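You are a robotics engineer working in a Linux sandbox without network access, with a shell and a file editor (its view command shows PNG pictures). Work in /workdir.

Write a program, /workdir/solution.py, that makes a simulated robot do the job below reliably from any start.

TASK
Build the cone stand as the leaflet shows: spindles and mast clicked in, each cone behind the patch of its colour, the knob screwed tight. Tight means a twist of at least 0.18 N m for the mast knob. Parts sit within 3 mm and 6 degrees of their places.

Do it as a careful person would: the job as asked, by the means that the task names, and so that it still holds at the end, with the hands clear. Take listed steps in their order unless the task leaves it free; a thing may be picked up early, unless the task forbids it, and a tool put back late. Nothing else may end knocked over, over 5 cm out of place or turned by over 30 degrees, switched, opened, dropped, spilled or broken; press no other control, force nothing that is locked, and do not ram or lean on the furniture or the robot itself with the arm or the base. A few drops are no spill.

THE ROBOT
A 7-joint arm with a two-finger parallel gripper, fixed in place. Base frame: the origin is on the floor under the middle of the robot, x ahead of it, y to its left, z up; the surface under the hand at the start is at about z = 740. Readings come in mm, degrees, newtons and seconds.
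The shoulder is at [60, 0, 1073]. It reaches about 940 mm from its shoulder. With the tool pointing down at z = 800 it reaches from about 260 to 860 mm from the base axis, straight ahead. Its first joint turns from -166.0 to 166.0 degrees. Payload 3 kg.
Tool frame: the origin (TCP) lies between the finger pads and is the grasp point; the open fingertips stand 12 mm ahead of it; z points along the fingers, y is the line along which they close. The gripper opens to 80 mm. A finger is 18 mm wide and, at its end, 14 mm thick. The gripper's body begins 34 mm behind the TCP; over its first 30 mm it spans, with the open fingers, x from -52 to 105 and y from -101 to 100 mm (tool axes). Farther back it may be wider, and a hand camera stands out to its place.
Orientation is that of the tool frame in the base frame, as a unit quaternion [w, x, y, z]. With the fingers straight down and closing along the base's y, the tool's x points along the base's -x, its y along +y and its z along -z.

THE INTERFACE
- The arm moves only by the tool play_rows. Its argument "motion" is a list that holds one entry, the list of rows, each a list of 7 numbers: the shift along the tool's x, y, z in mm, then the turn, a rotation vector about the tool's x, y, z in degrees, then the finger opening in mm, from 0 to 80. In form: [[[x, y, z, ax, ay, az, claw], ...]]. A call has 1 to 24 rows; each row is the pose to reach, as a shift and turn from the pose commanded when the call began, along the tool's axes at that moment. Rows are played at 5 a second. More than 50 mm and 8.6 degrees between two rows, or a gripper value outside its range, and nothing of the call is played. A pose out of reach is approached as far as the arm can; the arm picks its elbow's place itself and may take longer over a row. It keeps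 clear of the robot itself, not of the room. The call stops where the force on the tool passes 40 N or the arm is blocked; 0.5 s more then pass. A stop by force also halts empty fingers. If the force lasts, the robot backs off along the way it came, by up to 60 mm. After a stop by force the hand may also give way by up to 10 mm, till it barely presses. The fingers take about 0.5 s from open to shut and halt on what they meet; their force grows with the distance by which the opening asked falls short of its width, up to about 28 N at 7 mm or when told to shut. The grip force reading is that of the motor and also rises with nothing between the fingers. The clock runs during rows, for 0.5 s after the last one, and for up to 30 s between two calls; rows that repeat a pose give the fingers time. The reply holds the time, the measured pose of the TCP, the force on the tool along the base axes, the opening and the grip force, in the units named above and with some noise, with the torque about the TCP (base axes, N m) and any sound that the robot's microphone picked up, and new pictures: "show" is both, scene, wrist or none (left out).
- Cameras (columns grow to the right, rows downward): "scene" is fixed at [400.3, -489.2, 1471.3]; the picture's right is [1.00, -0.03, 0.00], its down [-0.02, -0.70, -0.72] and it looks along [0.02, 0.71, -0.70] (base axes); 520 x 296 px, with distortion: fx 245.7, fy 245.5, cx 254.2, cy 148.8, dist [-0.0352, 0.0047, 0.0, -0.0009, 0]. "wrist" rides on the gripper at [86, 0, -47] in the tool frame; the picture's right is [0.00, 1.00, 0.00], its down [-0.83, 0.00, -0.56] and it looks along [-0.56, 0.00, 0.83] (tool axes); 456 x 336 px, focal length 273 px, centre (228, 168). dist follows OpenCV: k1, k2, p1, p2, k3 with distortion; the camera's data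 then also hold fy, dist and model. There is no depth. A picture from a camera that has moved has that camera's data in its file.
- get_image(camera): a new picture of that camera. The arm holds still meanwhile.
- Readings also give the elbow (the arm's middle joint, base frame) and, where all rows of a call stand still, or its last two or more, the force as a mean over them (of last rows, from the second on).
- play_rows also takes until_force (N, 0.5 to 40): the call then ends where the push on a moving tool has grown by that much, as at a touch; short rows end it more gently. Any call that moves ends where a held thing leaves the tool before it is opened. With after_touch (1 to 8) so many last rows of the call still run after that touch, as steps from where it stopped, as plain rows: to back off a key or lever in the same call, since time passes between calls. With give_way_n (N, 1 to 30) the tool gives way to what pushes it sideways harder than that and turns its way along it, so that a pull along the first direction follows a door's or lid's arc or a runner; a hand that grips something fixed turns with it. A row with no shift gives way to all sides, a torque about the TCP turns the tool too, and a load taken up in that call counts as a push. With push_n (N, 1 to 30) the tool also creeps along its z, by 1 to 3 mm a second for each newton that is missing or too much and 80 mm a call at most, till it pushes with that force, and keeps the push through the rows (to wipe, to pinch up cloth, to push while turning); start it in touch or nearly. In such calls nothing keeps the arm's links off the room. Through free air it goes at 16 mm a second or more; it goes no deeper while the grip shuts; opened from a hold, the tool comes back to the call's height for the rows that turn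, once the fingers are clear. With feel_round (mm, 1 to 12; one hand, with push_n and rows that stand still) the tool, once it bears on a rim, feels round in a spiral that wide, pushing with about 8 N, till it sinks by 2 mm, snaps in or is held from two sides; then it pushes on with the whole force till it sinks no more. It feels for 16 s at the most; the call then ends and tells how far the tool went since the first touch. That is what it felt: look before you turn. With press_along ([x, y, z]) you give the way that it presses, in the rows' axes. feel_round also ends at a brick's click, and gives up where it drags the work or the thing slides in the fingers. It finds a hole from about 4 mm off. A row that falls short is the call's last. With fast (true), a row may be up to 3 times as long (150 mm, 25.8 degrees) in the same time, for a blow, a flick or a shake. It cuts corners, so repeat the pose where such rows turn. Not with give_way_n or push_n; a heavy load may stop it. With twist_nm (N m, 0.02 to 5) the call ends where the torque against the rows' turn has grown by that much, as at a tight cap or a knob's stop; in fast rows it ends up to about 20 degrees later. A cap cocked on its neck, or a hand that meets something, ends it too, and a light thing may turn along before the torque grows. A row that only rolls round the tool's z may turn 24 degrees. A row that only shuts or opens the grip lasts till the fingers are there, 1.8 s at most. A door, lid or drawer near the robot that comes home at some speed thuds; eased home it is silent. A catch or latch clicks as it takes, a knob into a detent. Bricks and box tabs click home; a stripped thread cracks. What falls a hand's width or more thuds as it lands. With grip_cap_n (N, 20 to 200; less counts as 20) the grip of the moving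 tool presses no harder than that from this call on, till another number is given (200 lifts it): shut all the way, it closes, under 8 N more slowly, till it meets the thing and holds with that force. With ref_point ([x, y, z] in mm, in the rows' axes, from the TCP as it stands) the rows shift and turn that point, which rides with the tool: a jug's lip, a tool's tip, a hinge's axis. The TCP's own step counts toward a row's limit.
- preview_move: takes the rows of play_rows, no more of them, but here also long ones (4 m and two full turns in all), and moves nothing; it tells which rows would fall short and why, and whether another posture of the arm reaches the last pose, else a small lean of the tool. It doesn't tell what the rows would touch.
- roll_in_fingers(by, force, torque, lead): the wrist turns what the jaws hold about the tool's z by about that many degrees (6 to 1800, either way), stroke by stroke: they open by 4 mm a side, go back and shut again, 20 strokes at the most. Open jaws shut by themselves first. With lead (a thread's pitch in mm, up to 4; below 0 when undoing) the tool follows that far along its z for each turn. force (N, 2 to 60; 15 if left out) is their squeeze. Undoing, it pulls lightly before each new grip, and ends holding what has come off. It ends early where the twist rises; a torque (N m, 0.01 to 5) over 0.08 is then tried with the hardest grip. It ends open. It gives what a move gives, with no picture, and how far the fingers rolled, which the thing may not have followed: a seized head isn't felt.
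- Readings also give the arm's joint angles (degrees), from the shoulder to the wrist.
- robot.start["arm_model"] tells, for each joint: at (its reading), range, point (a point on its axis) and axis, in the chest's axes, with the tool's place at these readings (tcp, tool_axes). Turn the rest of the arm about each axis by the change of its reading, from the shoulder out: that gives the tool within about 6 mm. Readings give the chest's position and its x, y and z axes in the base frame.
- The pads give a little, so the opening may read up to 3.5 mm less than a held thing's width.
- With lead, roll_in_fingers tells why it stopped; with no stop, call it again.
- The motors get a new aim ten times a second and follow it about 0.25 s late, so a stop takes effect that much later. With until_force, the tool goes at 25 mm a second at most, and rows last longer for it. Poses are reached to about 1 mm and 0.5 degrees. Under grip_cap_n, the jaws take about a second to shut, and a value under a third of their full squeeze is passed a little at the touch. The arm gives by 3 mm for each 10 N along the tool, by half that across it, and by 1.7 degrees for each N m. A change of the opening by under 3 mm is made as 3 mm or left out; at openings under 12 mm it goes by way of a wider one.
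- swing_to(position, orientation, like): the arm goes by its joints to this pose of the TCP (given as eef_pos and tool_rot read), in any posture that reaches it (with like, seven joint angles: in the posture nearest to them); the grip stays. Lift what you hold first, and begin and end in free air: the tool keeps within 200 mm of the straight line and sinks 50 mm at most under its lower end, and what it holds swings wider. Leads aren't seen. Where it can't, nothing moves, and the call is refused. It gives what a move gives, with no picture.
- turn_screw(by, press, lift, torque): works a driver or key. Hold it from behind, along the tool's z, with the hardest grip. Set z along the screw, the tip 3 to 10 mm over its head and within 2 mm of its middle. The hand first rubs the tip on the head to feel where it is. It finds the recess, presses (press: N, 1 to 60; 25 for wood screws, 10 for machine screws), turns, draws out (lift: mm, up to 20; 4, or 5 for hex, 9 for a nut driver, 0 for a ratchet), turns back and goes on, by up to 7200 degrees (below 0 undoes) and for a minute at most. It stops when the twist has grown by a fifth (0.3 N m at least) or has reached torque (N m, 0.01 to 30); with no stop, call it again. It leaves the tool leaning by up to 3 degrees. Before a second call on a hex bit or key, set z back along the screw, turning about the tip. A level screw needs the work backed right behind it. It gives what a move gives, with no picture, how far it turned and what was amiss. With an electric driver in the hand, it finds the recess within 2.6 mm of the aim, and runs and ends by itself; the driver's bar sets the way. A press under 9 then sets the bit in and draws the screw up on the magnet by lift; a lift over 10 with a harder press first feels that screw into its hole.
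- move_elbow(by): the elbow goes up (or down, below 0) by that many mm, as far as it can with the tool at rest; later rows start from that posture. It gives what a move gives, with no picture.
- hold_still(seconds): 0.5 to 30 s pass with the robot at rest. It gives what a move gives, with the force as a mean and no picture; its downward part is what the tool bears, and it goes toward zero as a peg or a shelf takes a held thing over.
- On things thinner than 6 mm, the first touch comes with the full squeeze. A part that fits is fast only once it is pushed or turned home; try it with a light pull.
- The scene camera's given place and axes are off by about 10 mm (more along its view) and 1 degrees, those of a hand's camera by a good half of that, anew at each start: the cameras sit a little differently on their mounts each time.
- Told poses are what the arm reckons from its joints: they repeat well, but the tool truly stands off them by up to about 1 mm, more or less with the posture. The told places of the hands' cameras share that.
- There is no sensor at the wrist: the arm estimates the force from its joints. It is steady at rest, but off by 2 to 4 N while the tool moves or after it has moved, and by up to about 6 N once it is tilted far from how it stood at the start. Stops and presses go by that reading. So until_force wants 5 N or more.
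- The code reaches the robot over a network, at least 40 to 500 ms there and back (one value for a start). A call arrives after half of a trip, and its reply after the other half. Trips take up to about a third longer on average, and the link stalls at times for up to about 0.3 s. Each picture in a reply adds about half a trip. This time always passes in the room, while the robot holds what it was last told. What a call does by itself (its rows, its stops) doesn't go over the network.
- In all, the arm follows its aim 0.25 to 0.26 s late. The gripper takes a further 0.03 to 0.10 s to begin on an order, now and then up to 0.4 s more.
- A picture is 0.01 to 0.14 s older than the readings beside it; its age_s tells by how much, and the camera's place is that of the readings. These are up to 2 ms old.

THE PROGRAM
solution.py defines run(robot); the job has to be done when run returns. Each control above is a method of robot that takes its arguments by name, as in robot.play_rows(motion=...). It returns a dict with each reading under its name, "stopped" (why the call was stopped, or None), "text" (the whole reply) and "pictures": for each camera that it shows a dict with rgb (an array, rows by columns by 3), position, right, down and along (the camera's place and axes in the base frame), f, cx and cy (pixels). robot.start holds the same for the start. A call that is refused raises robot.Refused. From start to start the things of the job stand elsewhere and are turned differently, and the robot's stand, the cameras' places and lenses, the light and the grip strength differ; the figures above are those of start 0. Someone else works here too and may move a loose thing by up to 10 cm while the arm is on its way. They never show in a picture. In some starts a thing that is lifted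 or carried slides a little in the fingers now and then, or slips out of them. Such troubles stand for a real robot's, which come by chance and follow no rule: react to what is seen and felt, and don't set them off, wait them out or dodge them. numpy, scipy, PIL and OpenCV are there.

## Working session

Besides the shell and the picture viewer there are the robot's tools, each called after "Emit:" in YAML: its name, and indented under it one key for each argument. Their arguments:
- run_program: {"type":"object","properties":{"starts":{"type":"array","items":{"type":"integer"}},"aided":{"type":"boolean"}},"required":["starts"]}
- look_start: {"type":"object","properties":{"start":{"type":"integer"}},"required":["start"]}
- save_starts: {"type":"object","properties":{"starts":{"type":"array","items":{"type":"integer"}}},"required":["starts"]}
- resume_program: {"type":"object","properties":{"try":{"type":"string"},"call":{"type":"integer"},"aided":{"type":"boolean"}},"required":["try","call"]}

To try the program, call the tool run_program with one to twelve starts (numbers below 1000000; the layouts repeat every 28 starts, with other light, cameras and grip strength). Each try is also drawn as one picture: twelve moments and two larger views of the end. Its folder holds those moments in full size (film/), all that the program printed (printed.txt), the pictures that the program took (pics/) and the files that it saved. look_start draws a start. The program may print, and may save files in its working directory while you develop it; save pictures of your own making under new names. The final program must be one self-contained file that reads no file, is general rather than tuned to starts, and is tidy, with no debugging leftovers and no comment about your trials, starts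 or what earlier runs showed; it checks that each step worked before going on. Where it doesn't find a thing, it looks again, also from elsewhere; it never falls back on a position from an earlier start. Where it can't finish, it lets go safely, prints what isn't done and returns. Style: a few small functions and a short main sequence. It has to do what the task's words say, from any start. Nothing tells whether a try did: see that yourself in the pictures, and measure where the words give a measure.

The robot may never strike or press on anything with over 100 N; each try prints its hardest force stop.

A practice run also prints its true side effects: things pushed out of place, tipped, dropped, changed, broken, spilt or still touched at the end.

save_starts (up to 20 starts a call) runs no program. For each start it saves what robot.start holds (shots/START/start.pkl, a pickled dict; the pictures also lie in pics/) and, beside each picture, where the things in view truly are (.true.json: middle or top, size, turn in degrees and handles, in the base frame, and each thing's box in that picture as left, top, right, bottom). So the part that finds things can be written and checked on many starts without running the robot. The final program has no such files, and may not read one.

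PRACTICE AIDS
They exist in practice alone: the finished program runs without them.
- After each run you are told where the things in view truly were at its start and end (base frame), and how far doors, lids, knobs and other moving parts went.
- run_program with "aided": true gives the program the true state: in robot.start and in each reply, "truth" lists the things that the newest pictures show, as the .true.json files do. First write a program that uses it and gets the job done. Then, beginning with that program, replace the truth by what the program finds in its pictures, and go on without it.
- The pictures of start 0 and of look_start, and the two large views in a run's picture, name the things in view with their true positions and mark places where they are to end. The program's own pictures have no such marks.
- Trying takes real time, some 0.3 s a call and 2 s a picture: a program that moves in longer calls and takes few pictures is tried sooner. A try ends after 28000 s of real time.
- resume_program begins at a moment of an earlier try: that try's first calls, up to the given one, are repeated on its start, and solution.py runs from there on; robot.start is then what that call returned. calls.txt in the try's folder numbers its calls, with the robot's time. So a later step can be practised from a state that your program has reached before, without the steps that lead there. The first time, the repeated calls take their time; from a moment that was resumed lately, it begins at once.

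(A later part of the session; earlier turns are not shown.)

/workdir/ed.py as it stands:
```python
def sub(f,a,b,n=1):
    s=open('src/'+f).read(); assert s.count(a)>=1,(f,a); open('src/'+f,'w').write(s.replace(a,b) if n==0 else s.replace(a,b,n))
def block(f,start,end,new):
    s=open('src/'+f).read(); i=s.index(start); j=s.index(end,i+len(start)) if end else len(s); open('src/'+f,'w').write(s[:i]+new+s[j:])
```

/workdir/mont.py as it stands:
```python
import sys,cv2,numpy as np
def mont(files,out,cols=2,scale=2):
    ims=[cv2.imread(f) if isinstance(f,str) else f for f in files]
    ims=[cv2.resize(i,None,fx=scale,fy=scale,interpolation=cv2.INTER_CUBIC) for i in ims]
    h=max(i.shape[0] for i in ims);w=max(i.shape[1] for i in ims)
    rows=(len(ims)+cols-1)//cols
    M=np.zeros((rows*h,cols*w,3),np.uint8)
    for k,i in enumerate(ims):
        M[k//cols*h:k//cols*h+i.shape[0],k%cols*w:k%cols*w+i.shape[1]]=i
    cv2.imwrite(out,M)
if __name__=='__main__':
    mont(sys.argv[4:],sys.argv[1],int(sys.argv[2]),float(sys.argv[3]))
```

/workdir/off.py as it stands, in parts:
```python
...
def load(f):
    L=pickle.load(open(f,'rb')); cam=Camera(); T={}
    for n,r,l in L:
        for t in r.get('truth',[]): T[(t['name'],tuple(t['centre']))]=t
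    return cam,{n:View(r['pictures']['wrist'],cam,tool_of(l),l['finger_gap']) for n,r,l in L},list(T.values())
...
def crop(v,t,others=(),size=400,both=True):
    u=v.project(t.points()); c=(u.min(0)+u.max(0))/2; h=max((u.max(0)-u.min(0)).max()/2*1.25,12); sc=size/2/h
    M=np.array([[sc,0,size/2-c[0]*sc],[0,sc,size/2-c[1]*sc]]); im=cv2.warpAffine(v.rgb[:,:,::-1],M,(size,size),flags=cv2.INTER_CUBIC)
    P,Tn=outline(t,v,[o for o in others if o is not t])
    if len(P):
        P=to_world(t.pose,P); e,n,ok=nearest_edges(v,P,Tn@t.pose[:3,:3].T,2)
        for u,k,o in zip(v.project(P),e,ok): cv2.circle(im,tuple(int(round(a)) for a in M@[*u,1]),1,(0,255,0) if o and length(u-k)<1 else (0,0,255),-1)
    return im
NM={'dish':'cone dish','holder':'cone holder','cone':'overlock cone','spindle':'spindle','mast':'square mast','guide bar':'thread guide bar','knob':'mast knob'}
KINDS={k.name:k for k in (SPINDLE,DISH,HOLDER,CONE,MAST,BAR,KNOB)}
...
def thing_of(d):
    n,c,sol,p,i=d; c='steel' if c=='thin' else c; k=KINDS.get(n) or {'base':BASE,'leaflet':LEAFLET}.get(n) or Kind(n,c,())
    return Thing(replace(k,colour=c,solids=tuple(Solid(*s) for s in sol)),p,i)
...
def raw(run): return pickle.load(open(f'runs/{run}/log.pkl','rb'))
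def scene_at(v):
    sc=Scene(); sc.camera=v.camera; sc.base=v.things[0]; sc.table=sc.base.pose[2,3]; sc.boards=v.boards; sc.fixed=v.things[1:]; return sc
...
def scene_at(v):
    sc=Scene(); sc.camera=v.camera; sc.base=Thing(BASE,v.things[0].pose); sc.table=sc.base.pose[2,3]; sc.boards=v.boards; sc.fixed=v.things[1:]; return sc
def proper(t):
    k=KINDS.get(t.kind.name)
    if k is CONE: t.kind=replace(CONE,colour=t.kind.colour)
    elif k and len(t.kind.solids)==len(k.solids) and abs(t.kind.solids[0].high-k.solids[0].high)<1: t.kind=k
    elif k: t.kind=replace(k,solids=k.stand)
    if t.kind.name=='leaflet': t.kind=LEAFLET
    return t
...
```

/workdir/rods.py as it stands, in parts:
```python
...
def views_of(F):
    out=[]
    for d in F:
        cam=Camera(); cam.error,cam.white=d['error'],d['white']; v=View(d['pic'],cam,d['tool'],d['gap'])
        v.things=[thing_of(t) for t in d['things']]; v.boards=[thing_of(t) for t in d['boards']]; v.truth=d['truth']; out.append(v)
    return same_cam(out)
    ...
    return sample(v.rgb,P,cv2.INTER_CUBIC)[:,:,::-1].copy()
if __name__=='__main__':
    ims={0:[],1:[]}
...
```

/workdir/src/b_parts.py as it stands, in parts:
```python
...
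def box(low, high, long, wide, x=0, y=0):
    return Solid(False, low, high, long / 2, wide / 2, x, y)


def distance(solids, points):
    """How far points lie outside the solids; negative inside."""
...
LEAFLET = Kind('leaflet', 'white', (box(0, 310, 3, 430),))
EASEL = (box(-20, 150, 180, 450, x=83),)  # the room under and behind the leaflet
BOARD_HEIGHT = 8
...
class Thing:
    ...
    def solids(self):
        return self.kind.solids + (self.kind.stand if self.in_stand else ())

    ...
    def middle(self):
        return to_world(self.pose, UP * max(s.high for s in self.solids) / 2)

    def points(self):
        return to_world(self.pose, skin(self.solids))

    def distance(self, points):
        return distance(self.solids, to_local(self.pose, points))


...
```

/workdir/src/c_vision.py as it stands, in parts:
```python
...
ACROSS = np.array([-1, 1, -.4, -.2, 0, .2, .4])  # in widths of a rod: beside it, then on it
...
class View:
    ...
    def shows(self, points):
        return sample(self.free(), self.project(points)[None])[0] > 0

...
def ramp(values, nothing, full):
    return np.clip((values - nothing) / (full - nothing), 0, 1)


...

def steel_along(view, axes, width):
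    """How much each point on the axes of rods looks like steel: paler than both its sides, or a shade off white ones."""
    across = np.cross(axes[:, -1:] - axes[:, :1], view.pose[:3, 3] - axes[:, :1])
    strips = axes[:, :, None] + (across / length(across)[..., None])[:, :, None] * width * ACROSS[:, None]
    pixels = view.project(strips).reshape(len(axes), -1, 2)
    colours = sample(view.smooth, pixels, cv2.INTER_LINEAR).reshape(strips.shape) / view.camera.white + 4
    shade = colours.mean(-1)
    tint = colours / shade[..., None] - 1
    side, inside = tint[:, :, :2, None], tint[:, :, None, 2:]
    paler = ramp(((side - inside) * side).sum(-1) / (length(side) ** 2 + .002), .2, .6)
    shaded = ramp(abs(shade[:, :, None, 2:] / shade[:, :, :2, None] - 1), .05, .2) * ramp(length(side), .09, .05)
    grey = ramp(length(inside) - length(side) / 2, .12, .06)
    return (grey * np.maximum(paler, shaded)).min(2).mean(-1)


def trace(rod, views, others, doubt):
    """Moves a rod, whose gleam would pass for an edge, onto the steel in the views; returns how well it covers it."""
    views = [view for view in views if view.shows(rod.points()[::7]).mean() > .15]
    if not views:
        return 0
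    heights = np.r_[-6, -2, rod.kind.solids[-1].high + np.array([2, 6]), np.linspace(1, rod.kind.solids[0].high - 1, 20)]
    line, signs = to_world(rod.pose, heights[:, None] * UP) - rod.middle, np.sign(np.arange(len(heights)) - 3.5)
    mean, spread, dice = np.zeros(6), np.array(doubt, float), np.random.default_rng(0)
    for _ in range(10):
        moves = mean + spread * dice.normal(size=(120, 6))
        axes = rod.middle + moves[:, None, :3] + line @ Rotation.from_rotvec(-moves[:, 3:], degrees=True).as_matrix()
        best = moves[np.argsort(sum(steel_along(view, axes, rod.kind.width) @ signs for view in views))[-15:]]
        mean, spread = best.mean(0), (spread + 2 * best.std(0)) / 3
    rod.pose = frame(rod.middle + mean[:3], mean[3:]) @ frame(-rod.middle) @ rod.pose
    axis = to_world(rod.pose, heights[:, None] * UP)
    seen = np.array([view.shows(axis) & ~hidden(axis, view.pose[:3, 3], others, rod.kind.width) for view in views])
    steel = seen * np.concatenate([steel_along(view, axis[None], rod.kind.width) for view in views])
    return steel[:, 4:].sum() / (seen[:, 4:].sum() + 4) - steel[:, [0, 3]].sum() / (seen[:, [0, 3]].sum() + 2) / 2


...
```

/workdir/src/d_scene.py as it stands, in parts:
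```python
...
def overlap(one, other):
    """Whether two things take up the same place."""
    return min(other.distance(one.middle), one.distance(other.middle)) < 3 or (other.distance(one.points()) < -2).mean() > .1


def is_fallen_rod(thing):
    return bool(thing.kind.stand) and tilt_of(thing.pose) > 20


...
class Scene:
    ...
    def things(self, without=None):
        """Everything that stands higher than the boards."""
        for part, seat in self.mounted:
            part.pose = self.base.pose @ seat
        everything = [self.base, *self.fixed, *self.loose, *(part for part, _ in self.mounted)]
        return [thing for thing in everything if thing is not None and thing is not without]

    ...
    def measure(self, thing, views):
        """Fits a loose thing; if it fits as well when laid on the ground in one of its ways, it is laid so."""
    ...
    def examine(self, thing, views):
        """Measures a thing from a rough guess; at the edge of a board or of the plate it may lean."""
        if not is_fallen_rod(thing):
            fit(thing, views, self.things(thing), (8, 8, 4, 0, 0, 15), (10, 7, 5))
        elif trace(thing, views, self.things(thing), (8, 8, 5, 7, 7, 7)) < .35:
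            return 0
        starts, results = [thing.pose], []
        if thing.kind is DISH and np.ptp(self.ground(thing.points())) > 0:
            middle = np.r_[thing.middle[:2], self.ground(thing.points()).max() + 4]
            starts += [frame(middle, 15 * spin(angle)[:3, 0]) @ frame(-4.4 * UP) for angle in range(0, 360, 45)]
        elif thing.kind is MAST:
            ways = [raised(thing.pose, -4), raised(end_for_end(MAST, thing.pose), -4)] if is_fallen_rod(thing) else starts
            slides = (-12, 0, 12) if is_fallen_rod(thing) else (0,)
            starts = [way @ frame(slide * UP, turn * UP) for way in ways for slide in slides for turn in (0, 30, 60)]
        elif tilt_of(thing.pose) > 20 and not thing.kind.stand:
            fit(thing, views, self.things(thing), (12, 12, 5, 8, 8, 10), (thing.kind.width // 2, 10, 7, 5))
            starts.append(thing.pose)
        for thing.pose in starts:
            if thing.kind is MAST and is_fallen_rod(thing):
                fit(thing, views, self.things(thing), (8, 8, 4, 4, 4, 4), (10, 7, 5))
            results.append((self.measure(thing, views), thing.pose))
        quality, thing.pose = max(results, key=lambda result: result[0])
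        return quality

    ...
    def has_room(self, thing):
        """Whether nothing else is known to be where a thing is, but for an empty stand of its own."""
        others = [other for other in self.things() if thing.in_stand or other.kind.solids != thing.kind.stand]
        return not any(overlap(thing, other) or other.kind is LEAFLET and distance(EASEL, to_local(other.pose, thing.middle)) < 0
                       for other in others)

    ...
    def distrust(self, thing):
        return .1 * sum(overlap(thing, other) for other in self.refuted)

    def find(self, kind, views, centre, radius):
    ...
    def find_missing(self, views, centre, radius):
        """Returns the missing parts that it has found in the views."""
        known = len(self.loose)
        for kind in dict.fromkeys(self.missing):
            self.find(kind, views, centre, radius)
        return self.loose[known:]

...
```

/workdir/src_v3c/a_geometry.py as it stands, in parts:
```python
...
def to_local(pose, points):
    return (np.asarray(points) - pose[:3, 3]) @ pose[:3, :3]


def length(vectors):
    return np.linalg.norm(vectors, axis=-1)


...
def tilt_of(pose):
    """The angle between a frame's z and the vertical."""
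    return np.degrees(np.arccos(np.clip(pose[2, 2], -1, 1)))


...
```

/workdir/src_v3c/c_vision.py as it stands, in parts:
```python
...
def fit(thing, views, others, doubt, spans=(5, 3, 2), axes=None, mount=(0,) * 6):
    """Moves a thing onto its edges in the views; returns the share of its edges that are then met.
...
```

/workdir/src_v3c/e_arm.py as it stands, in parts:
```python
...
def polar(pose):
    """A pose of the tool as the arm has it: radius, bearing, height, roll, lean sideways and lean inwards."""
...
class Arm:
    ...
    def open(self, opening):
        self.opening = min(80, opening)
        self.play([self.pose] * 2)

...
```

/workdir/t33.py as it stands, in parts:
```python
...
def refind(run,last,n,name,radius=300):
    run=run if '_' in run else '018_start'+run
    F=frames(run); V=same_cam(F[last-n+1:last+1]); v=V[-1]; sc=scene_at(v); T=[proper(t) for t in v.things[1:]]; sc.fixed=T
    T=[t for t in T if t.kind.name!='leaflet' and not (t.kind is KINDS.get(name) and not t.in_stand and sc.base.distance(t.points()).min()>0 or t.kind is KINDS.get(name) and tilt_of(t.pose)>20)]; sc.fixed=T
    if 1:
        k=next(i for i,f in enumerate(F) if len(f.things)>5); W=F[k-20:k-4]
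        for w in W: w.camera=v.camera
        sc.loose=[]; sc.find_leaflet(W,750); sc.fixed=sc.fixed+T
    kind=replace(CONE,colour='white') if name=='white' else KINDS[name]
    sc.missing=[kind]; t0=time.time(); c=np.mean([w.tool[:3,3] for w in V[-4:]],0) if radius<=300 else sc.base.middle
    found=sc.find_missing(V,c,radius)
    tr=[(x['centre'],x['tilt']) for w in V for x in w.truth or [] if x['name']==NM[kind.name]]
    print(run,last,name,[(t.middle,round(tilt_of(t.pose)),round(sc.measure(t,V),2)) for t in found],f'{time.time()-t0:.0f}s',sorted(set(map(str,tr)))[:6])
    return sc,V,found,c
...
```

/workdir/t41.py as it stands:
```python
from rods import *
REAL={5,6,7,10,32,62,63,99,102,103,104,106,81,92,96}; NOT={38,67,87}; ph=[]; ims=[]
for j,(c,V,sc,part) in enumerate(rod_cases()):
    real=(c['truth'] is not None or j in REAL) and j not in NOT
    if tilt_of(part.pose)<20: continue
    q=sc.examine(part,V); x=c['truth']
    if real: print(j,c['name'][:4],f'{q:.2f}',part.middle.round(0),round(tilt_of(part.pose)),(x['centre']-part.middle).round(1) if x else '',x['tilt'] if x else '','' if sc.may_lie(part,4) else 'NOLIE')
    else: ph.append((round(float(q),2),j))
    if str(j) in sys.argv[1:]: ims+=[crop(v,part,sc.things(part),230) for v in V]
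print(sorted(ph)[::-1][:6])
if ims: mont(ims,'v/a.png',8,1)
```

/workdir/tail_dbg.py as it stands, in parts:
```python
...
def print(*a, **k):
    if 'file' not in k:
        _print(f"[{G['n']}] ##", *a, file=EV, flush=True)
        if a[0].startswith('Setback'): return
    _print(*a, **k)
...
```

View /workdir/v/a.png

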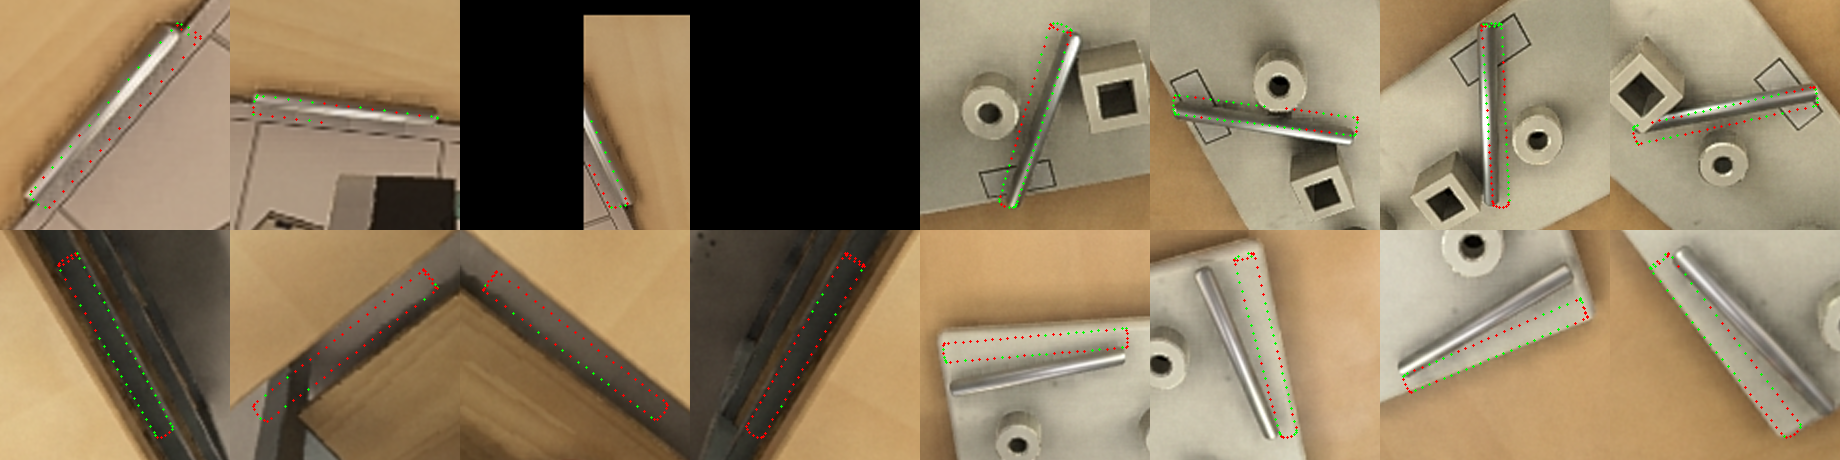

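```bash
cd /workdir && python3 - <<'E'
from ed import *
sub('c_vision.py','def steel_along(view, axes, width):','def steel_along(view, axes, kind):')
sub('c_vision.py','[:, :, None] * width * ACROSS','[:, :, None] * kind.width * ACROSS')
sub('c_vision.py','''    return (grey * np.maximum(paler, shaded)).min(2).mean(-1)
''','''    gleam = shade[..., 3:6].max(-1) / shade[..., [2, 6]].mean(-1) if kind.solids[0].round else 2
    return (grey * np.maximum(paler, shaded)).min(2).mean(-1) * ramp(gleam, .95, 1.2)
''')
sub('c_vision.py','steel_along(view, axes, rod.kind.width)','steel_along(view, axes, rod.kind)')
sub('c_vision.py','steel_along(view, axis[None], rod.kind.width)','steel_along(view, axis[None], rod.kind)')
E
OMP_NUM_THREADS=1 python3 t41.py 73 11 51 22 | grep -v mast | pr -2 -t -w 170
```

```text
0 spin 0.74 [613. 438. 745.] 90 [-0.9  0.9 -0.6] 90				     73 spin 0.47 [638. 174. 759.] 101 [  8.  -11.2  -1.2] 90 NOLIE
4 spin 0.73 [688. 290. 759.] 90 [ -6.1 -15.   35.3] 0				     81 spin 0.66 [575. 375. 752.] 90
8 spin 0.76 [588. 426. 746.] 90 [-0.9 -0.1 -1.8] 90				     83 spin 0.77 [596. 393. 753.] 90 [-0.2  0.4 -0.8] 90
9 spin 0.68 [668. 110. 758.] 90 [ 0.1  0.9 -0.4] 90				     84 spin 0.77 [596. 392. 753.] 90 [-0.3  0.6 -0.8] 90
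11 spin 0.53 [746. 635. 745.] 90 [ 0.9 -4.6 -0.7] 90				     85 spin 0.77 [597. 392. 752.] 90 [-0.7  0.8 -0.4] 90
21 spin 0.77 [554. 546. 749.] 82 [-0.7	1.  -1. ] 96				     89 spin 0.70 [575. 375. 752.] 90 [21.2 17.9 -0.2] 90
22 spin 0.66 [727. 281. 759.] 90 [ 1.  -0.4 -1.2] 90				     91 spin 0.77 [533. 453. 753.] 90 [-1.2  0.7 -0.5] 90
27 spin 0.69 [551. 362. 745.] 90 [-0.9 -0.9 -0.7] 90				     92 spin 0.72 [600. 316. 745.] 90
33 spin 0.75 [409. 493. 753.] 90 [-0.2	0.3 -1.2] 90				     93 spin 0.76 [533. 453. 752.] 90 [-1.   0.8 -0.1] 90
41 spin 0.75 [409. 493. 753.] 90 [-0.2	0.2 -1.1] 90				     95 spin 0.70 [474. 449. 752.] 90 [-0.5  0.3  0.2] 90
52 spin 0.78 [578. 462. 746.] 90 [ 0.4	0.1 -1.6] 90				     96 spin 0.72 [601. 316. 744.] 90
54 spin 0.76 [574. 410. 753.] 82 [ 0.8 -0.2 -2.7] 99				     97 spin 0.70 [475. 448. 753.] 90 [-0.7  0.7 -0.7] 90
64 spin 0.69 [434. 440. 753.] 90 [ 0.1	0.4 -0.6] 90				     100 spin 0.74 [563. 516. 744.] 90 [-0.9  0.2  0.1] 90
65 spin 0.71 [258. 756. 745.] 90 [-0.2 -0.6 -0.7] 90				     101 spin 0.83 [417. 614. 753.] 90 [-1.2 -0.4 -1.4] 90
68 spin 0.68 [433. 440. 753.] 90 [ 0.5 -0.4 -0.5] 90				     107 spin 0.70 [268. 719. 744.] 90 [-0.8  0.  -0.3] 90
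69 spin 0.78 [604. 482. 746.] 90 [-0.8	0.6 -1.7] 90				     108 spin 0.73 [568. 565. 746.] 90 [ 0.  -1.5 -1.6] 90
70 spin 0.77 [551. 563. 745.] 90 [-0.3 -0.  -1.3] 90				     109 spin 0.77 [568. 564. 746.] 90 [ 0.1 -1.1 -1.8] 90
71 spin 0.77 [654. 394. 745.] 90 [-0.5	0.1 -0.8] 90				     110 spin 0.76 [568. 565. 746.] 90 [ 0.2 -1.8 -1.8] 90
72 spin 0.73 [711. 469. 745.] 90 [-0.5 -0.2 -1.2] 90				     [(0.0, 120), (0.0, 118), (0.0, 117), (0.0, 116), (0.0, 115), (0.0, 114)]
```

```bash
cd /workdir && python3 - <<'E'
from ed import *
sub('d_scene.py','''        if not is_fallen_rod(thing):
            fit(thing, views, self.things(thing), (8, 8, 4, 0, 0, 15), (10, 7, 5))
        elif trace(thing, views, self.things(thing), (8, 8, 5, 7, 7, 7)) < .35:
            return 0
        starts, results = [thing.pose], []
''','''        guess = thing.pose
        if not is_fallen_rod(thing):
            fit(thing, views, self.things(thing), (8, 8, 4, 0, 0, 15), (10, 7, 5))
        elif trace(thing, views, self.things(thing), (8, 8, 5, 7, 7, 7)) < .25:
            return 0
        starts, results = [thing.pose], []
''')
sub('d_scene.py','''        elif tilt_of(thing.pose) > 20 and not thing.kind.stand:
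''','''        elif is_fallen_rod(thing):
            starts.append(guess)
        elif tilt_of(thing.pose) > 20:
''')
E
OMP_NUM_THREADS=1 python3 t41.py | grep -E "^(73|11|22|\[)"
cat > t45.py <<'E'
from rods import *
# t45.py prefix : re-find after each recorded drop
def load_find(f):
    c=pickle.load(open(f,'rb')); V=views_of(c['frames']); v=V[3]; sc=scene_at(v); T=[proper(t) for t in v.things[1:]]
    sc.fixed=[t for t in T if t.kind.name!='leaflet' or c['run']>='020']
    return c,V,sc
def kinds_for(c,sc):
    if c['name']!='cone': return [KINDS[c['name']]]
    L=raw(c['run']); return [proper(thing_of(next(d['held'] for d in L[c['k']::-1] if d['held'] and d['held'][0]=='cone'))).kind] if 0 else [k for k in {proper(thing_of(t)).kind for t in L[22]['things'] if t[0]=='cone'} if k not in [t.kind for t in sc.fixed]]
if __name__=='__main__':
  ims=[]
  for f in sorted(sum((glob.glob(f'finds/{a}*') for a in sys.argv[1:]),[])):
    c,V,sc=load_find(f); sc.missing=kinds_for(c,sc); t0=time.time(); cen=np.mean([w.tool[:3,3] for w in V[:4]],0); n=4
    found=sc.find_missing(V[:4],cen,300)
    if sc.missing and len(V)>4: found+=sc.find_missing(V,sc.base.middle,650); n=16
    tr=[x for T in c['later'] for x in T or [] if x['name']==NM[c['name']]]
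    def cmp(t):
        x=min(tr,key=lambda x:length(x['centre']-t.middle),default=None)
        return f"{t.middle.round(0)} T{tilt_of(t.pose):.0f} q{sc.measure(t,V[:n]):.2f} "+(f"{(x['centre']-t.middle).round(0)} T{x['tilt']}" if x and length(x['centre']-t.middle)<40 else '?')
    print(f[6:-4],n,[cmp(t) for t in found],f'{time.time()-t0:.0f}s','' if found else sorted({(tuple(x['centre']),x['tilt']) for x in tr if x['tilt']>10}),flush=True)
    v=max(V[:n],key=lambda v:sum(v.shows(t.points()).mean() for t in found)) if found else V[1]
    im=crop(v,found[0],sc.things(found[0]),200) if found else cv2.resize(v.rgb[:,:,::-1],(200,200)); cv2.putText(im,f[-16:-4],(2,12),0,.45,(0,0,255),1); ims.append(im)
  mont(ims,f'v/f_{sys.argv[1]}.png',8,1)
E
(OMP_NUM_THREADS=1 python3 t45.py spindle > o0.txt 2>&1 &  OMP_NUM_THREADS=1 python3 t45.py mast > o1.txt 2>&1; wait); cat o0.txt o1.txt
```

```text
11 spin 0.53 [746. 635. 745.] 90 [ 0.8 -4.6 -0.6] 90 
22 spin 0.66 [727. 281. 759.] 90 [ 1.  -0.4 -1.2] 90 
73 spin 0.57 [646. 163. 758.] 90 [-0.3 -0.1  0.1] 90 
110 spin 0.76 [568. 565. 746.] 90 [ 0.2 -1.8 -1.8] 90 
[(0.35, 51), (0.27, 29), (0.0, 120), (0.0, 118), (0.0, 117), (0.0, 116)]
Still running in the background as job /tmp/bash_jobs.1000/355c18664c75 (pid 7824).
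```

```bash
cd /workdir && cat o0.txt o1.txt | cut -c1-170
```

```text
spindle_017_start7_31 4 [] 24s []
spindle_018_start10_26 4 ['[613. 438. 744.] T90 q0.73 [-2.  1. -0.] T90'] 4s 
spindle_018_start10_35 4 ['[494. 448. 786.] T1 q0.70 ?'] 0s 
spindle_018_start11_29 4 ['[462. 625. 786.] T0 q0.75 [ 1. -0.  3.] T0'] 0s 
spindle_018_start11_37 4 ['[690. 289. 759.] T90 q0.72 ?'] 4s 
spindle_018_start12_32 16 [] 42s []
spindle_018_start12_61 4 ['[576. 193. 795.] T0 q0.80 ?'] 40s 
spindle_018_start13_31 4 ['[526. 424. 786.] T1 q0.74 ?'] 1s 
spindle_018_start13_39 4 ['[525. 424. 788.] T0 q0.65 ?'] 29s 
spindle_018_start15_28 4 ['[589. 426. 745.] T90 q0.71 [-2.  0. -1.] T90'] 6s 
spindle_018_start15_42 16 ['[667. 112. 759.] T90 q0.64 [ 1. -1. -1.] T90'] 45s 
spindle_018_start4_25 4 ['[745. 635. 744.] T90 q0.50 [ 1. -5.  0.] T90'] 33s 
spindle_018_start4_40 4 ['[515. 637. 788.] T0 q0.66 [ 1. -1. -0.] T0'] 0s 
spindle_018_start6_31 4 ['[554. 546. 748.] T81 q0.75 [-1.  1. -0.] T96'] 4s 
spindle_019_start17_32 4 ['[727. 282. 759.] T90 q0.62 [ 1. -1. -1.] T90'] 17s 
spindle_020_start13_31 4 ['[409. 492. 753.] T90 q0.72 [-0.  1. -1.] T90'] 6s 
spindle_020_start15_28 16 ['[541. 461. 752.] T100 q0.76 [-0. -0. -2.] T99'] 42s 
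spindle_020_start15_49 4 ['[579. 462. 747.] T90 q0.72 [-1. -0. -3.] T90'] 9s 
spindle_020_start16_30 4 ['[433. 440. 753.] T90 q0.70 [ 0.  0. -1.] T90'] 6s 
spindle_020_start16_42 4 ['[258. 758. 745.] T90 q0.61 [ 0. -3. -1.] T90'] 30s 
spindle_020_start1_34 4 ['[551. 362. 744.] T90 q0.70 [-1. -1. -0.] T90'] 6s 
spindle_020_start27_164 4 ['[601. 317. 744.] T90 q0.73 ?'] 9s 
spindle_020_start27_26 4 ['[589. 361. 790.] T2 q0.46 ?'] 23s 
spindle_020_start27_73 4 ['[597. 393. 752.] T90 q0.75 [-1.  0.  0.] T90'] 4s 
spindle_020_start2_152 4 ['[661. 181. 789.] T0 q0.49 [-15. -18.  14.] T90'] 22s 
spindle_020_start2_25 4 ['[604. 483. 746.] T90 q0.80 [-0. -1. -2.] T90'] 3s 
spindle_020_start2_37 4 ['[552. 564. 745.] T90 q0.75 [-1. -1. -1.] T90'] 4s 
spindle_020_start2_46 4 ['[654. 394. 745.] T90 q0.78 [-1. -0. -1.] T90'] 4s 
spindle_020_start6_31 4 ['[563. 516. 744.] T90 q0.72 [-1.  0.  0.] T90'] 7s 
spindle_020_start8_26 4 ['[268. 719. 744.] T90 q0.70 [-1. -0.  0.] T90'] 7s 
spindle_020_start9_31 4 [] 23s [((568.0, 563.0, 744.0), 90)]
mast_018_start0_103 4 ['[878. 117. 842.] T0 q0.86 [ 0.  0. -2.] T0'] 0s 
mast_018_start10_113 4 ['[779. 130. 841.] T0 q0.86 ?'] 94s 
mast_018_start11_140 4 ['[781. 280. 770.] T80 q0.84 ?'] 38s 
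mast_018_start11_169 4 ['[469. 492. 755.] T90 q0.84 ?'] 15s 
mast_018_start13_122 4 ['[823. 205. 746.] T90 q0.91 ?'] 8s 
mast_018_start3_78 4 ['[929. 298. 752.] T94 q0.85 ?'] 11s 
mast_018_start4_117 4 ['[886. 228. 833.] T0 q0.77 [ 1. -2.  7.] T0'] 94s 
mast_018_start6_138 4 ['[872. 284. 841.] T0 q0.88 ?'] 1s 
mast_020_start0_92 16 [] 232s []
mast_020_start12_307 16 ['[601. 131. 847.] T0 q0.89 ?'] 68s 
mast_020_start15_368 4 ['[741. 125. 762.] T90 q0.84 ?'] 6s 
mast_020_start1_93 4 ['[659. 255. 774.] T75 q0.91 [-1. -1. -2.] T75'] 4s 
mast_020_start27_470 4 ['[832. 169. 751.] T94 q0.86 ?'] 4s 
mast_020_start2_205 16 [] 58s [((734.0, 254.0, 777.0), 112)]
mast_020_start6_99 4 ['[781. 383. 750.] T93 q0.79 ?'] 11s 
```

```bash
cd /workdir && python3 - <<'E'
from ed import *
sub('b_parts.py',"EASEL = (box(-20, 150, 180, 450, x=83),)","EASEL = (box(-20, 310, 180, 450, x=94),)")
sub('d_scene.py','''        return not any(overlap(thing, other) or other.kind is LEAFLET and distance(EASEL, to_local(other.pose, thing.middle)) < 0
                       for other in others)''','''        return not any(distance(EASEL, to_local(other.pose, thing.middle)) < 0 if other.kind is LEAFLET
                       else overlap(thing, other) for other in others)''')
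sub('d_scene.py','''        return .1 * sum(overlap(thing, other) for other in self.refuted)
''','''        """How much less a find is worth because it has failed before, or is a rod that stands on its own."""
        balances = bool(thing.kind.stand) and not thing.in_stand and not is_fallen_rod(thing)
        return .1 * (balances + sum(overlap(thing, other) for other in self.refuted))
''')
E
(OMP_NUM_THREADS=1 python3 t45.py spindle_020_start9 spindle_020_start27_26 spindle_020_start2_152 spindle_018_start4_25 spindle_018_start13_39 > o0.txt 2>&1 & OMP_NUM_THREADS=1 python3 shw.py 4 .9 020_start9:32 020_start9:34 020_start9:224 020_start9:226 020_start15:205 020_start15:207 020_start12:258 020_start12:260 020_start0:89 020_start0:91 020_start12:42 020_start12:44; wait); cat o0.txt
```

```text
spindle_018_start13_39 4 ['[525. 424. 785.] T1 q0.72 ?'] 19s 
spindle_018_start4_25 4 ['[745. 635. 744.] T90 q0.50 [ 1. -5.  0.] T90'] 28s 
spindle_020_start27_26 4 [] 19s []
spindle_020_start2_152 4 [] 19s [((445.0, 422.0, 752.0), 90), ((446.0, 423.0, 797.0), 90), ((646.0, 163.0, 758.0), 90), ((646.0, 163.0, 803.0), 90), ((709.0, 469.0, 787.0), 90), ((710.0, 469.0, 744.0), 90)]
spindle_020_start9_31 4 ['[568. 564. 745.] T90 q0.64 [ 0. -1. -1.] T90'] 15s 
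```

View /workdir/v/a.png

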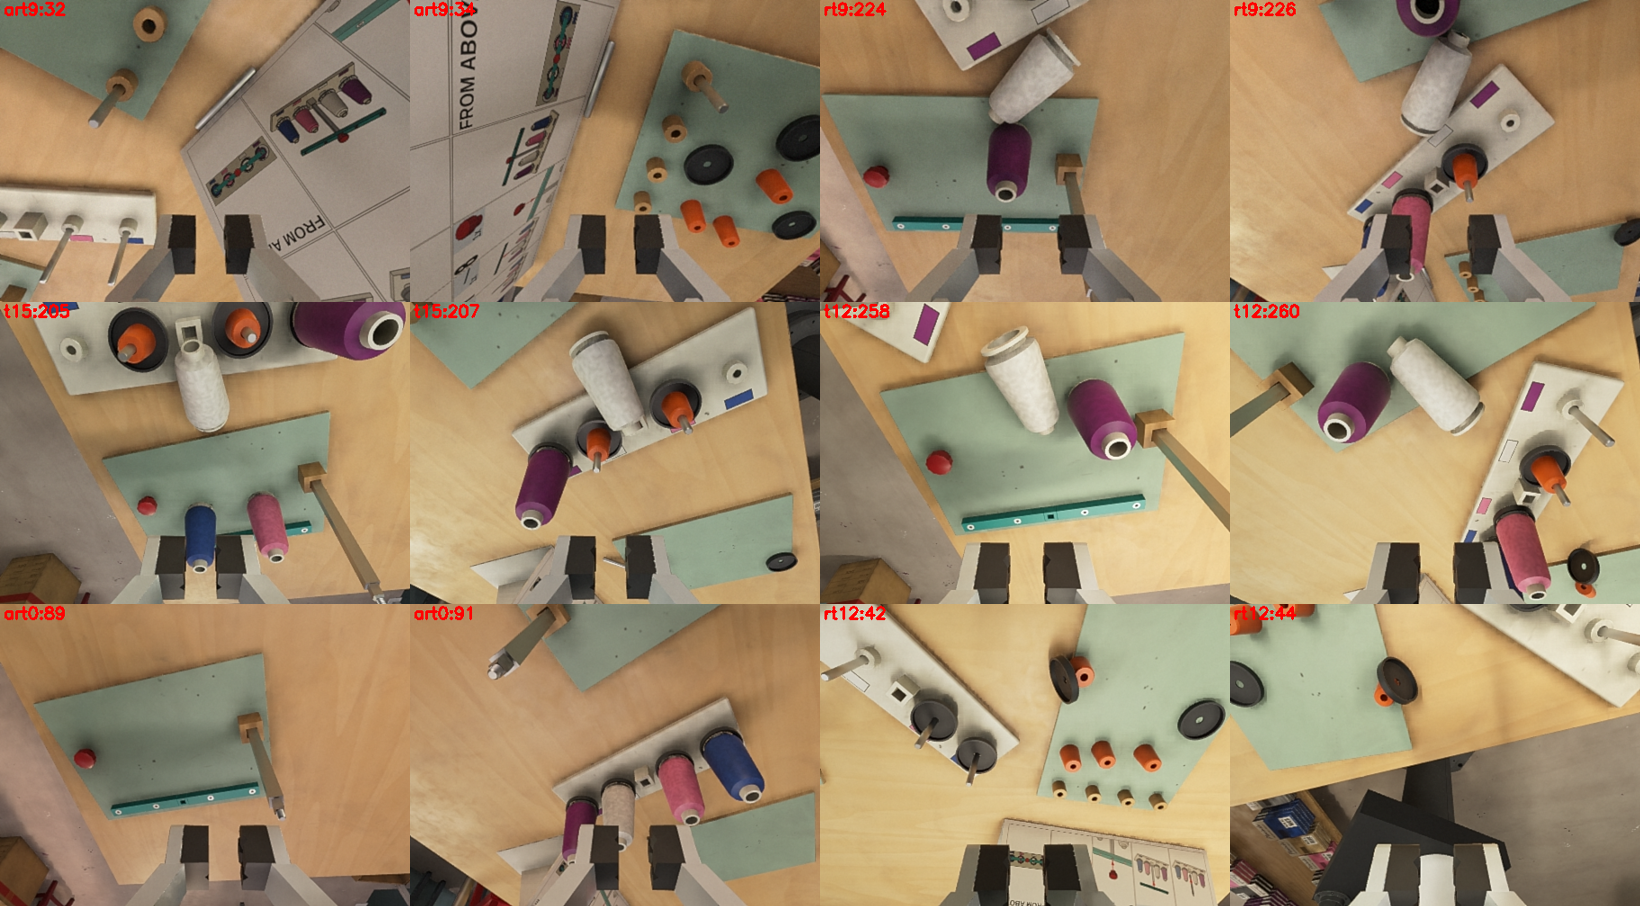

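```bash
cd /workdir
python3 - <<'E'
from off import *
L=raw('020_start8')
for d in L[28:]: print(d['n'],polar(d['tool']).round(0),d['joints'])
E
grep -n -A14 "^\[970\] CONE" runs/020_start13/ev.txt | cut -c1-200; sed -n '/^\[1050/,$p' runs/020_start13/ev.txt | cut -c1-150 | head
```

```text
92 [740.  74. 908.  20.   0.   0.] [77.4, 44.7, -4.8, 75.9, 3.9, 59.8, -21.9]
94 [739.  74. 908. 100.  -0.  -0.] [67.6, 44.7, 8.9, 76.6, -7.5, 59.3, -96.2]
97 [740.  74. 907. 180.   0.   0.] [58.1, 47.0, 22.4, 75.8, -18.5, 61.0, -170.8]
100 [ 745.   22. 1050.  180.   -0.  -27.] [15.4, 24.2, 7.7, 98.0, -5.7, 31.1, -176.8]
103 [ 745.   42. 1049.  180.   -0.  -27.] [29.5, 24.6, 14.3, 98.0, -10.5, 31.4, -173.6]
106 [ 745.   62. 1050.  180.    0.  -27.] [43.8, 25.4, 20.7, 97.7, -15.1, 31.9, -170.7]
108 [ 746.   82. 1050.  180.   -0.  -27.] [57.9, 26.7, 27.4, 97.4, -20.8, 32.6, -166.9]
111 [ 744.  102. 1051.  180.    0.  -27.] [72.0, 28.2, 34.5, 97.2, -26.2, 33.8, -164.1]
114 [ 745.  122. 1050.  180.   -0.  -27.] [97.1, 26.8, 28.4, 97.4, -21.6, 33.0, -166.7]
118 [ 475.  122. 1064.   -0.    0.   12.] [15.2, 15.1, 111.0, 123.0, -13.1, 75.1, 11.0]
180:[970] CONE t=2902.2 at[653.2 102.  762.8] T95>0 c13.8 lean45/50 r585/144>659/31 s443/483 d0 tw20 q3=-34.7
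181-[975]   confirm cone #253 q0.66 [-0.7 -0.8 -0. ] [-0.   0.  -0.2] true[ 0.5  1.9 -1.8] T95
182-[983]   hand #254 q0.41/0.52 n24 [ 0. -0.  0. -0. -0.  0.] gap 38.6 true[ 5.1 -4.2  0.9] T95
183-[983]   gap 38.6
184-[990]   hand #255 q0.24/0.42 n24 [ 0. -0.  0. -0. -0.  0.] gap 38.6 true[-0.2  2.2 -6.5] T4
185-[991]     stopped in row 19: touch; the commanded pose now lies on the  [720.0, 5.0, 836.2] F [-0.6, 1.8, -0.6] gap 38.6
186-[994]   elbow [-51.0, 53.3, 42.9, 101.6, -123.2, -11.2, 64.5] [-51.0, 53.3, 42.9, 101.5, -123.2, -11.2, 64.5]
187-[1002] ## Setback: the arm does not get there.
188-[1010] ## Setback: the arm does not get there.
189-[1018] ## Setback: the arm does not get there.
190-[1026] ## Setback: the arm does not get there.
191-[1034] ## Setback: the arm does not get there.
192-[1042] ## Setback: the arm does not get there.
193-[1050] ## Setback: the arm does not get there.
194-[1050] ## GAVE UP [('cone', -48)]
[1050] ## Setback: the arm does not get there.
[1050] ## GAVE UP [('cone', -48)]
[1058] MAST t=3048.5 at[871.6  72.  841. ] T0>0 c3.2 lean20/20 r815/39>654/29 s676/509 d0 tw0 q3=5.1
[1065] ## Setback: the arm does not get there.
[1073] ## Setback: the arm does not get there.
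[1081] ## Setback: the arm does not get there.
[1089] ## Setback: the arm does not get there.
[1097] ## Setback: the arm does not get there.
[1105] ## Setback: the arm does not get there.
[1113] ## Setback: the arm does not get there.
```

```bash
cd /workdir && grep -A22 "^\[188\] SPINDLE" runs/020_start2/ev.txt | cut -c1-170; grep -A8 "^\[314\] SPINDLE" runs/020_start2/ev.txt | cut -c1-170;  grep -A8 "^\[2075\] KNOB" runs/020_start27/ev.txt | cut -c1-170; grep -A6 "^\[1907\] KNOB" runs/020_start27/ev.txt | cut -c1-170; grep -B3 -A6 "^\[1882\]" runs/020_start27/ev.txt | cut -c1-170; ls runs/020_start13
```

```text
[188] SPINDLE t=404.9 at[653.5 393.  744.7] T90>0 c10.5 lean5/85 r722/111>753/118 s649/634 d0 tw0 q3=25.3
[191]   confirm spindle #51 q0.73 [ 0.4 -0.1 -0. ] [0.  0.  0.4] true[-0.9  1.1 -0.7] T90
[198]   hand #52 q0.00/0.00 n1 [ 0.  0.  0.  0.  0. -0.] gap 6.6 true[-50.   88.5 -45.3] T90
[198]   gap 6.6
[207]   hand #53 q0.00/0.00 n1 [ 0.  0.  0.  0.  0. -0.] gap 6.6 true[ 0.6 -1.1 -1.2] T0
[207]   confirm base #53 q0.00 [0. 0. 0.] [0. 0. 0.] true[-0.3 -0.2 -0.8] T0
[208]   elbow [64.6, 67.6, -43.4, 82.6, -62.8, 53.1, -45.0] [46.4, 58.4, -16.5, 81.6, -85.9, 68.4, -41.0]
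[214]   hand #54 q0.00/0.00 n1 [ 0.  0.  0.  0.  0. -0.] gap 6.6 true[ 1.  -0.5 -0.6] T85
[216]   hand #55 q0.00/0.00 n1 [ 0.  0.  0.  0.  0. -0.] gap 6.6 true[ 1.2  1.4 -2.4] T83
[218]   hand #56 q0.00/0.00 n1 [ 0.  0.  0.  0.  0. -0.] gap 6.6 
[220]   hand #57 q0.00/0.00 n1 [ 0.  0.  0.  0.  0. -0.] gap 6.6 true[-1.8 -0.8 -2.4] T83
[220]   confirm base #57 q0.90 [ 0.2  0.  -0.1] [0.  0.  0.1] true[-0.6 -0.2 -0.7] T0
[221]   elbow [-9.8, 37.9, 41.7, 71.6, -24.4, 79.2, -167.9] [13.8, 31.7, 6.2, 72.3, -3.2, 76.2, -178.1]
[225]   hand #58 q0.00/0.00 n1 [ 0.  0.  0.  0.  0. -0.] gap 6.6 true[ 1.4 -1.5 -1.8] T2
[225]   confirm base #58 q0.00 [0. 0. 0.] [0. 0. 0.] true[-0.6 -0.2 -0.7] T0
[231]   hand #59 q0.00/0.00 n1 [ 0.  0.  0.  0.  0. -0.] gap 6.6 true[ 1.3 -1.1 -3.3] T80
[234]   hand #60 q0.00/0.00 n1 [ 0.  0.  0.  0.  0. -0.] gap 6.6 true[ 0.8  0.9 -3.9] T81
[237]   hand #61 q0.00/0.00 n1 [ 0.  0.  0.  0.  0. -0.] gap 6.6 
[240]   hand #62 q0.00/0.00 n1 [ 0.  0.  0.  0.  0. -0.] gap 6.6 true[-1.7  0.2 -3.7] T80
[240]   confirm base #62 q0.88 [ 0.1 -0.  -0. ] [ 0.   0.  -0.1] true[-0.7 -0.2 -0.7] T0
[241]   elbow [-4.9, 35.6, 33.7, 71.8, -19.1, 78.0, -170.6] [2.3, 33.2, 22.7, 72.4, -12.4, 76.7, -173.9]
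[245]   hand #63 q0.00/0.00 n1 [ 0.  0.  0.  0.  0. -0.] gap 6.6 true[ 2.6 -2.3 -1.5] T5
[245]   confirm base #63 q0.00 [0. 0. 0.] [0. 0. 0.] true[-0.7 -0.2 -0.7] T0
[314] SPINDLE t=716.1 at[652.9 394.1 744.5] T90>0 c10.2 lean10/80 r722/112>752/118 s657/629 d0 tw0 q3=28.3
[317]   confirm spindle #83 q0.04 [0.  0.4 0. ] [0.  0.  0.3] true[57.  74.4 -0.5] T90
[317] ## Setback: the spindle is not where it was.
[330]   confirm base #87 q0.83 [-0.2  0.1  0.1] [ 0.   0.  -0.1] true[-0.3 -0.  -0.8] T0
[330]   find spindle #87 ['[710.  468.7 744.8] T90 true[-106.    13.3   -0.8] T90']  
[341]   close spindle #91 q0.82 [710.1 468.6 744.8] T90
[341] SPINDLE t=780.1 at[604.6 481.7 744.6] T90>0 c10.6 lean5/85 r741/120>753/118 s671/634 d0 tw0 q3=29.0
[344]   confirm spindle #92 q0.71 [ 0.9  0.2 -0. ] [0.  0.  0.7] true[-1.6  0.  -0.5] T90
[352]   hand #93 q0.00/0.00 n1 [0. 0. 0. 0. 0. 0.] gap 6.5 true[-1.2  0.5 -0.6] T90
[2075] KNOB t=5221.1 at[531.2 186.1 754.7] T90>15 c18.1 lean40/35 r499/148>499/77 s366/416 d9 tw0 q3=33.3
[2079]   confirm knob #549 q0.78 [ 0.1 -0.4 -0. ] [ 0.  -0.  -0.4] 
[2086]   hand #550 q0.66/0.68 n24 [-0.  0.  0. -0.  0.  0.] gap 29.2 
[2086]   gap 29.2
[2087]   elbow [-8.6, 24.0, 30.5, 138.7, -121.3, 33.5, -38.5] [10.9, 21.4, 11.4, 137.5, -121.3, 27.4, -33.3]
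[2098]     stopped in row 7: the force on the tool passed its limit at   [473.5, 285.6, 850.0] F [-3.6, 3.9, 3.3] gap 29.2
[2098] ## Setback: the arm has met something.
[2099]   elbow [-39.2, 36.6, 62.9, 141.5, -6.4, 17.9, -93.9] [-12.9, 20.3, 42.8, 138.9, 41.0, 24.3, -127.7]
[2103]   hand #551 q0.66/0.70 n24 [-0.  0.  0. -0.  0.  0.] gap 29.2 
[1907] KNOB t=4759.5 at[ 759.  -130.   762.8] T90>15 c16.7 lean20/56 r709/-77>732/-90 s619/673 d6 tw0 q3=24.7
[1911]   confirm knob #509 q0.74 [ 0.1 -0.9  0.1] [-0.   0.  -0.5] 
[1913]     stopped in row 8: the arm was blocked (forearm on something   [760.8, -112.9, 800.5] F [-4.0, -0.4, 1.1] gap 40.8
[1913] ## Setback: the knob is not where it was.
[1925]   confirm base #513 q0.75 [-0.2 -0.3  0. ] [0.  0.  0.2] true[-0.8 -0.5 -0.3] T0
[1925]   find knob #513 ['[ 758.8 -121.1  764.3] T87 ']  
[1936]   close knob #517 q0.85 [ 758.6 -121.   764.1] T89
[1876]   in True [-0.2 -0.1  0.6] [-2.7, -0.6, 4.5]
[1879]   shows_seated guide bar #499 q0.93 [-0.3 -0.2  0.1] [ 0.   0.1 -0.2] true[-0.3  0.5 -0.5] T0
[1879] KNOB t=4695.3 at[ 759.  -124.3  758. ] T0>0 c0.3 lean0/0 r710/38>593/102 s630/513 d0 tw0 q3=18.9
[1882]   confirm knob #500 q0.44 [0.8 0.9 0. ] [-0. -0. -0.] 
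[1882] ## Setback: the knob is not where it was.
[1895]   confirm base #504 q0.71 [0.4 0.1 0. ] [ 0.   0.  -0.3] true[-1.  -0.8 -0.2] T0
[1895]   find knob #504 ['[ 759.4 -129.9  762.6] T90 ']  
[1907]   close knob #508 q0.64 [ 759.  -130.   762.8] T90
[1907] KNOB t=4759.5 at[ 759.  -130.   762.8] T90>15 c16.7 lean20/56 r709/-77>732/-90 s619/673 d6 tw0 q3=24.7
[1911]   confirm knob #509 q0.74 [ 0.1 -0.9  0.1] [-0.   0.  -0.5] 
[1913]     stopped in row 8: the arm was blocked (forearm on something   [760.8, -112.9, 800.5] F [-4.0, -0.4, 1.1] gap 40.8
calls.txt
ev.txt
film
film.png
log.pkl
pics
printed.txt
solution.py
```

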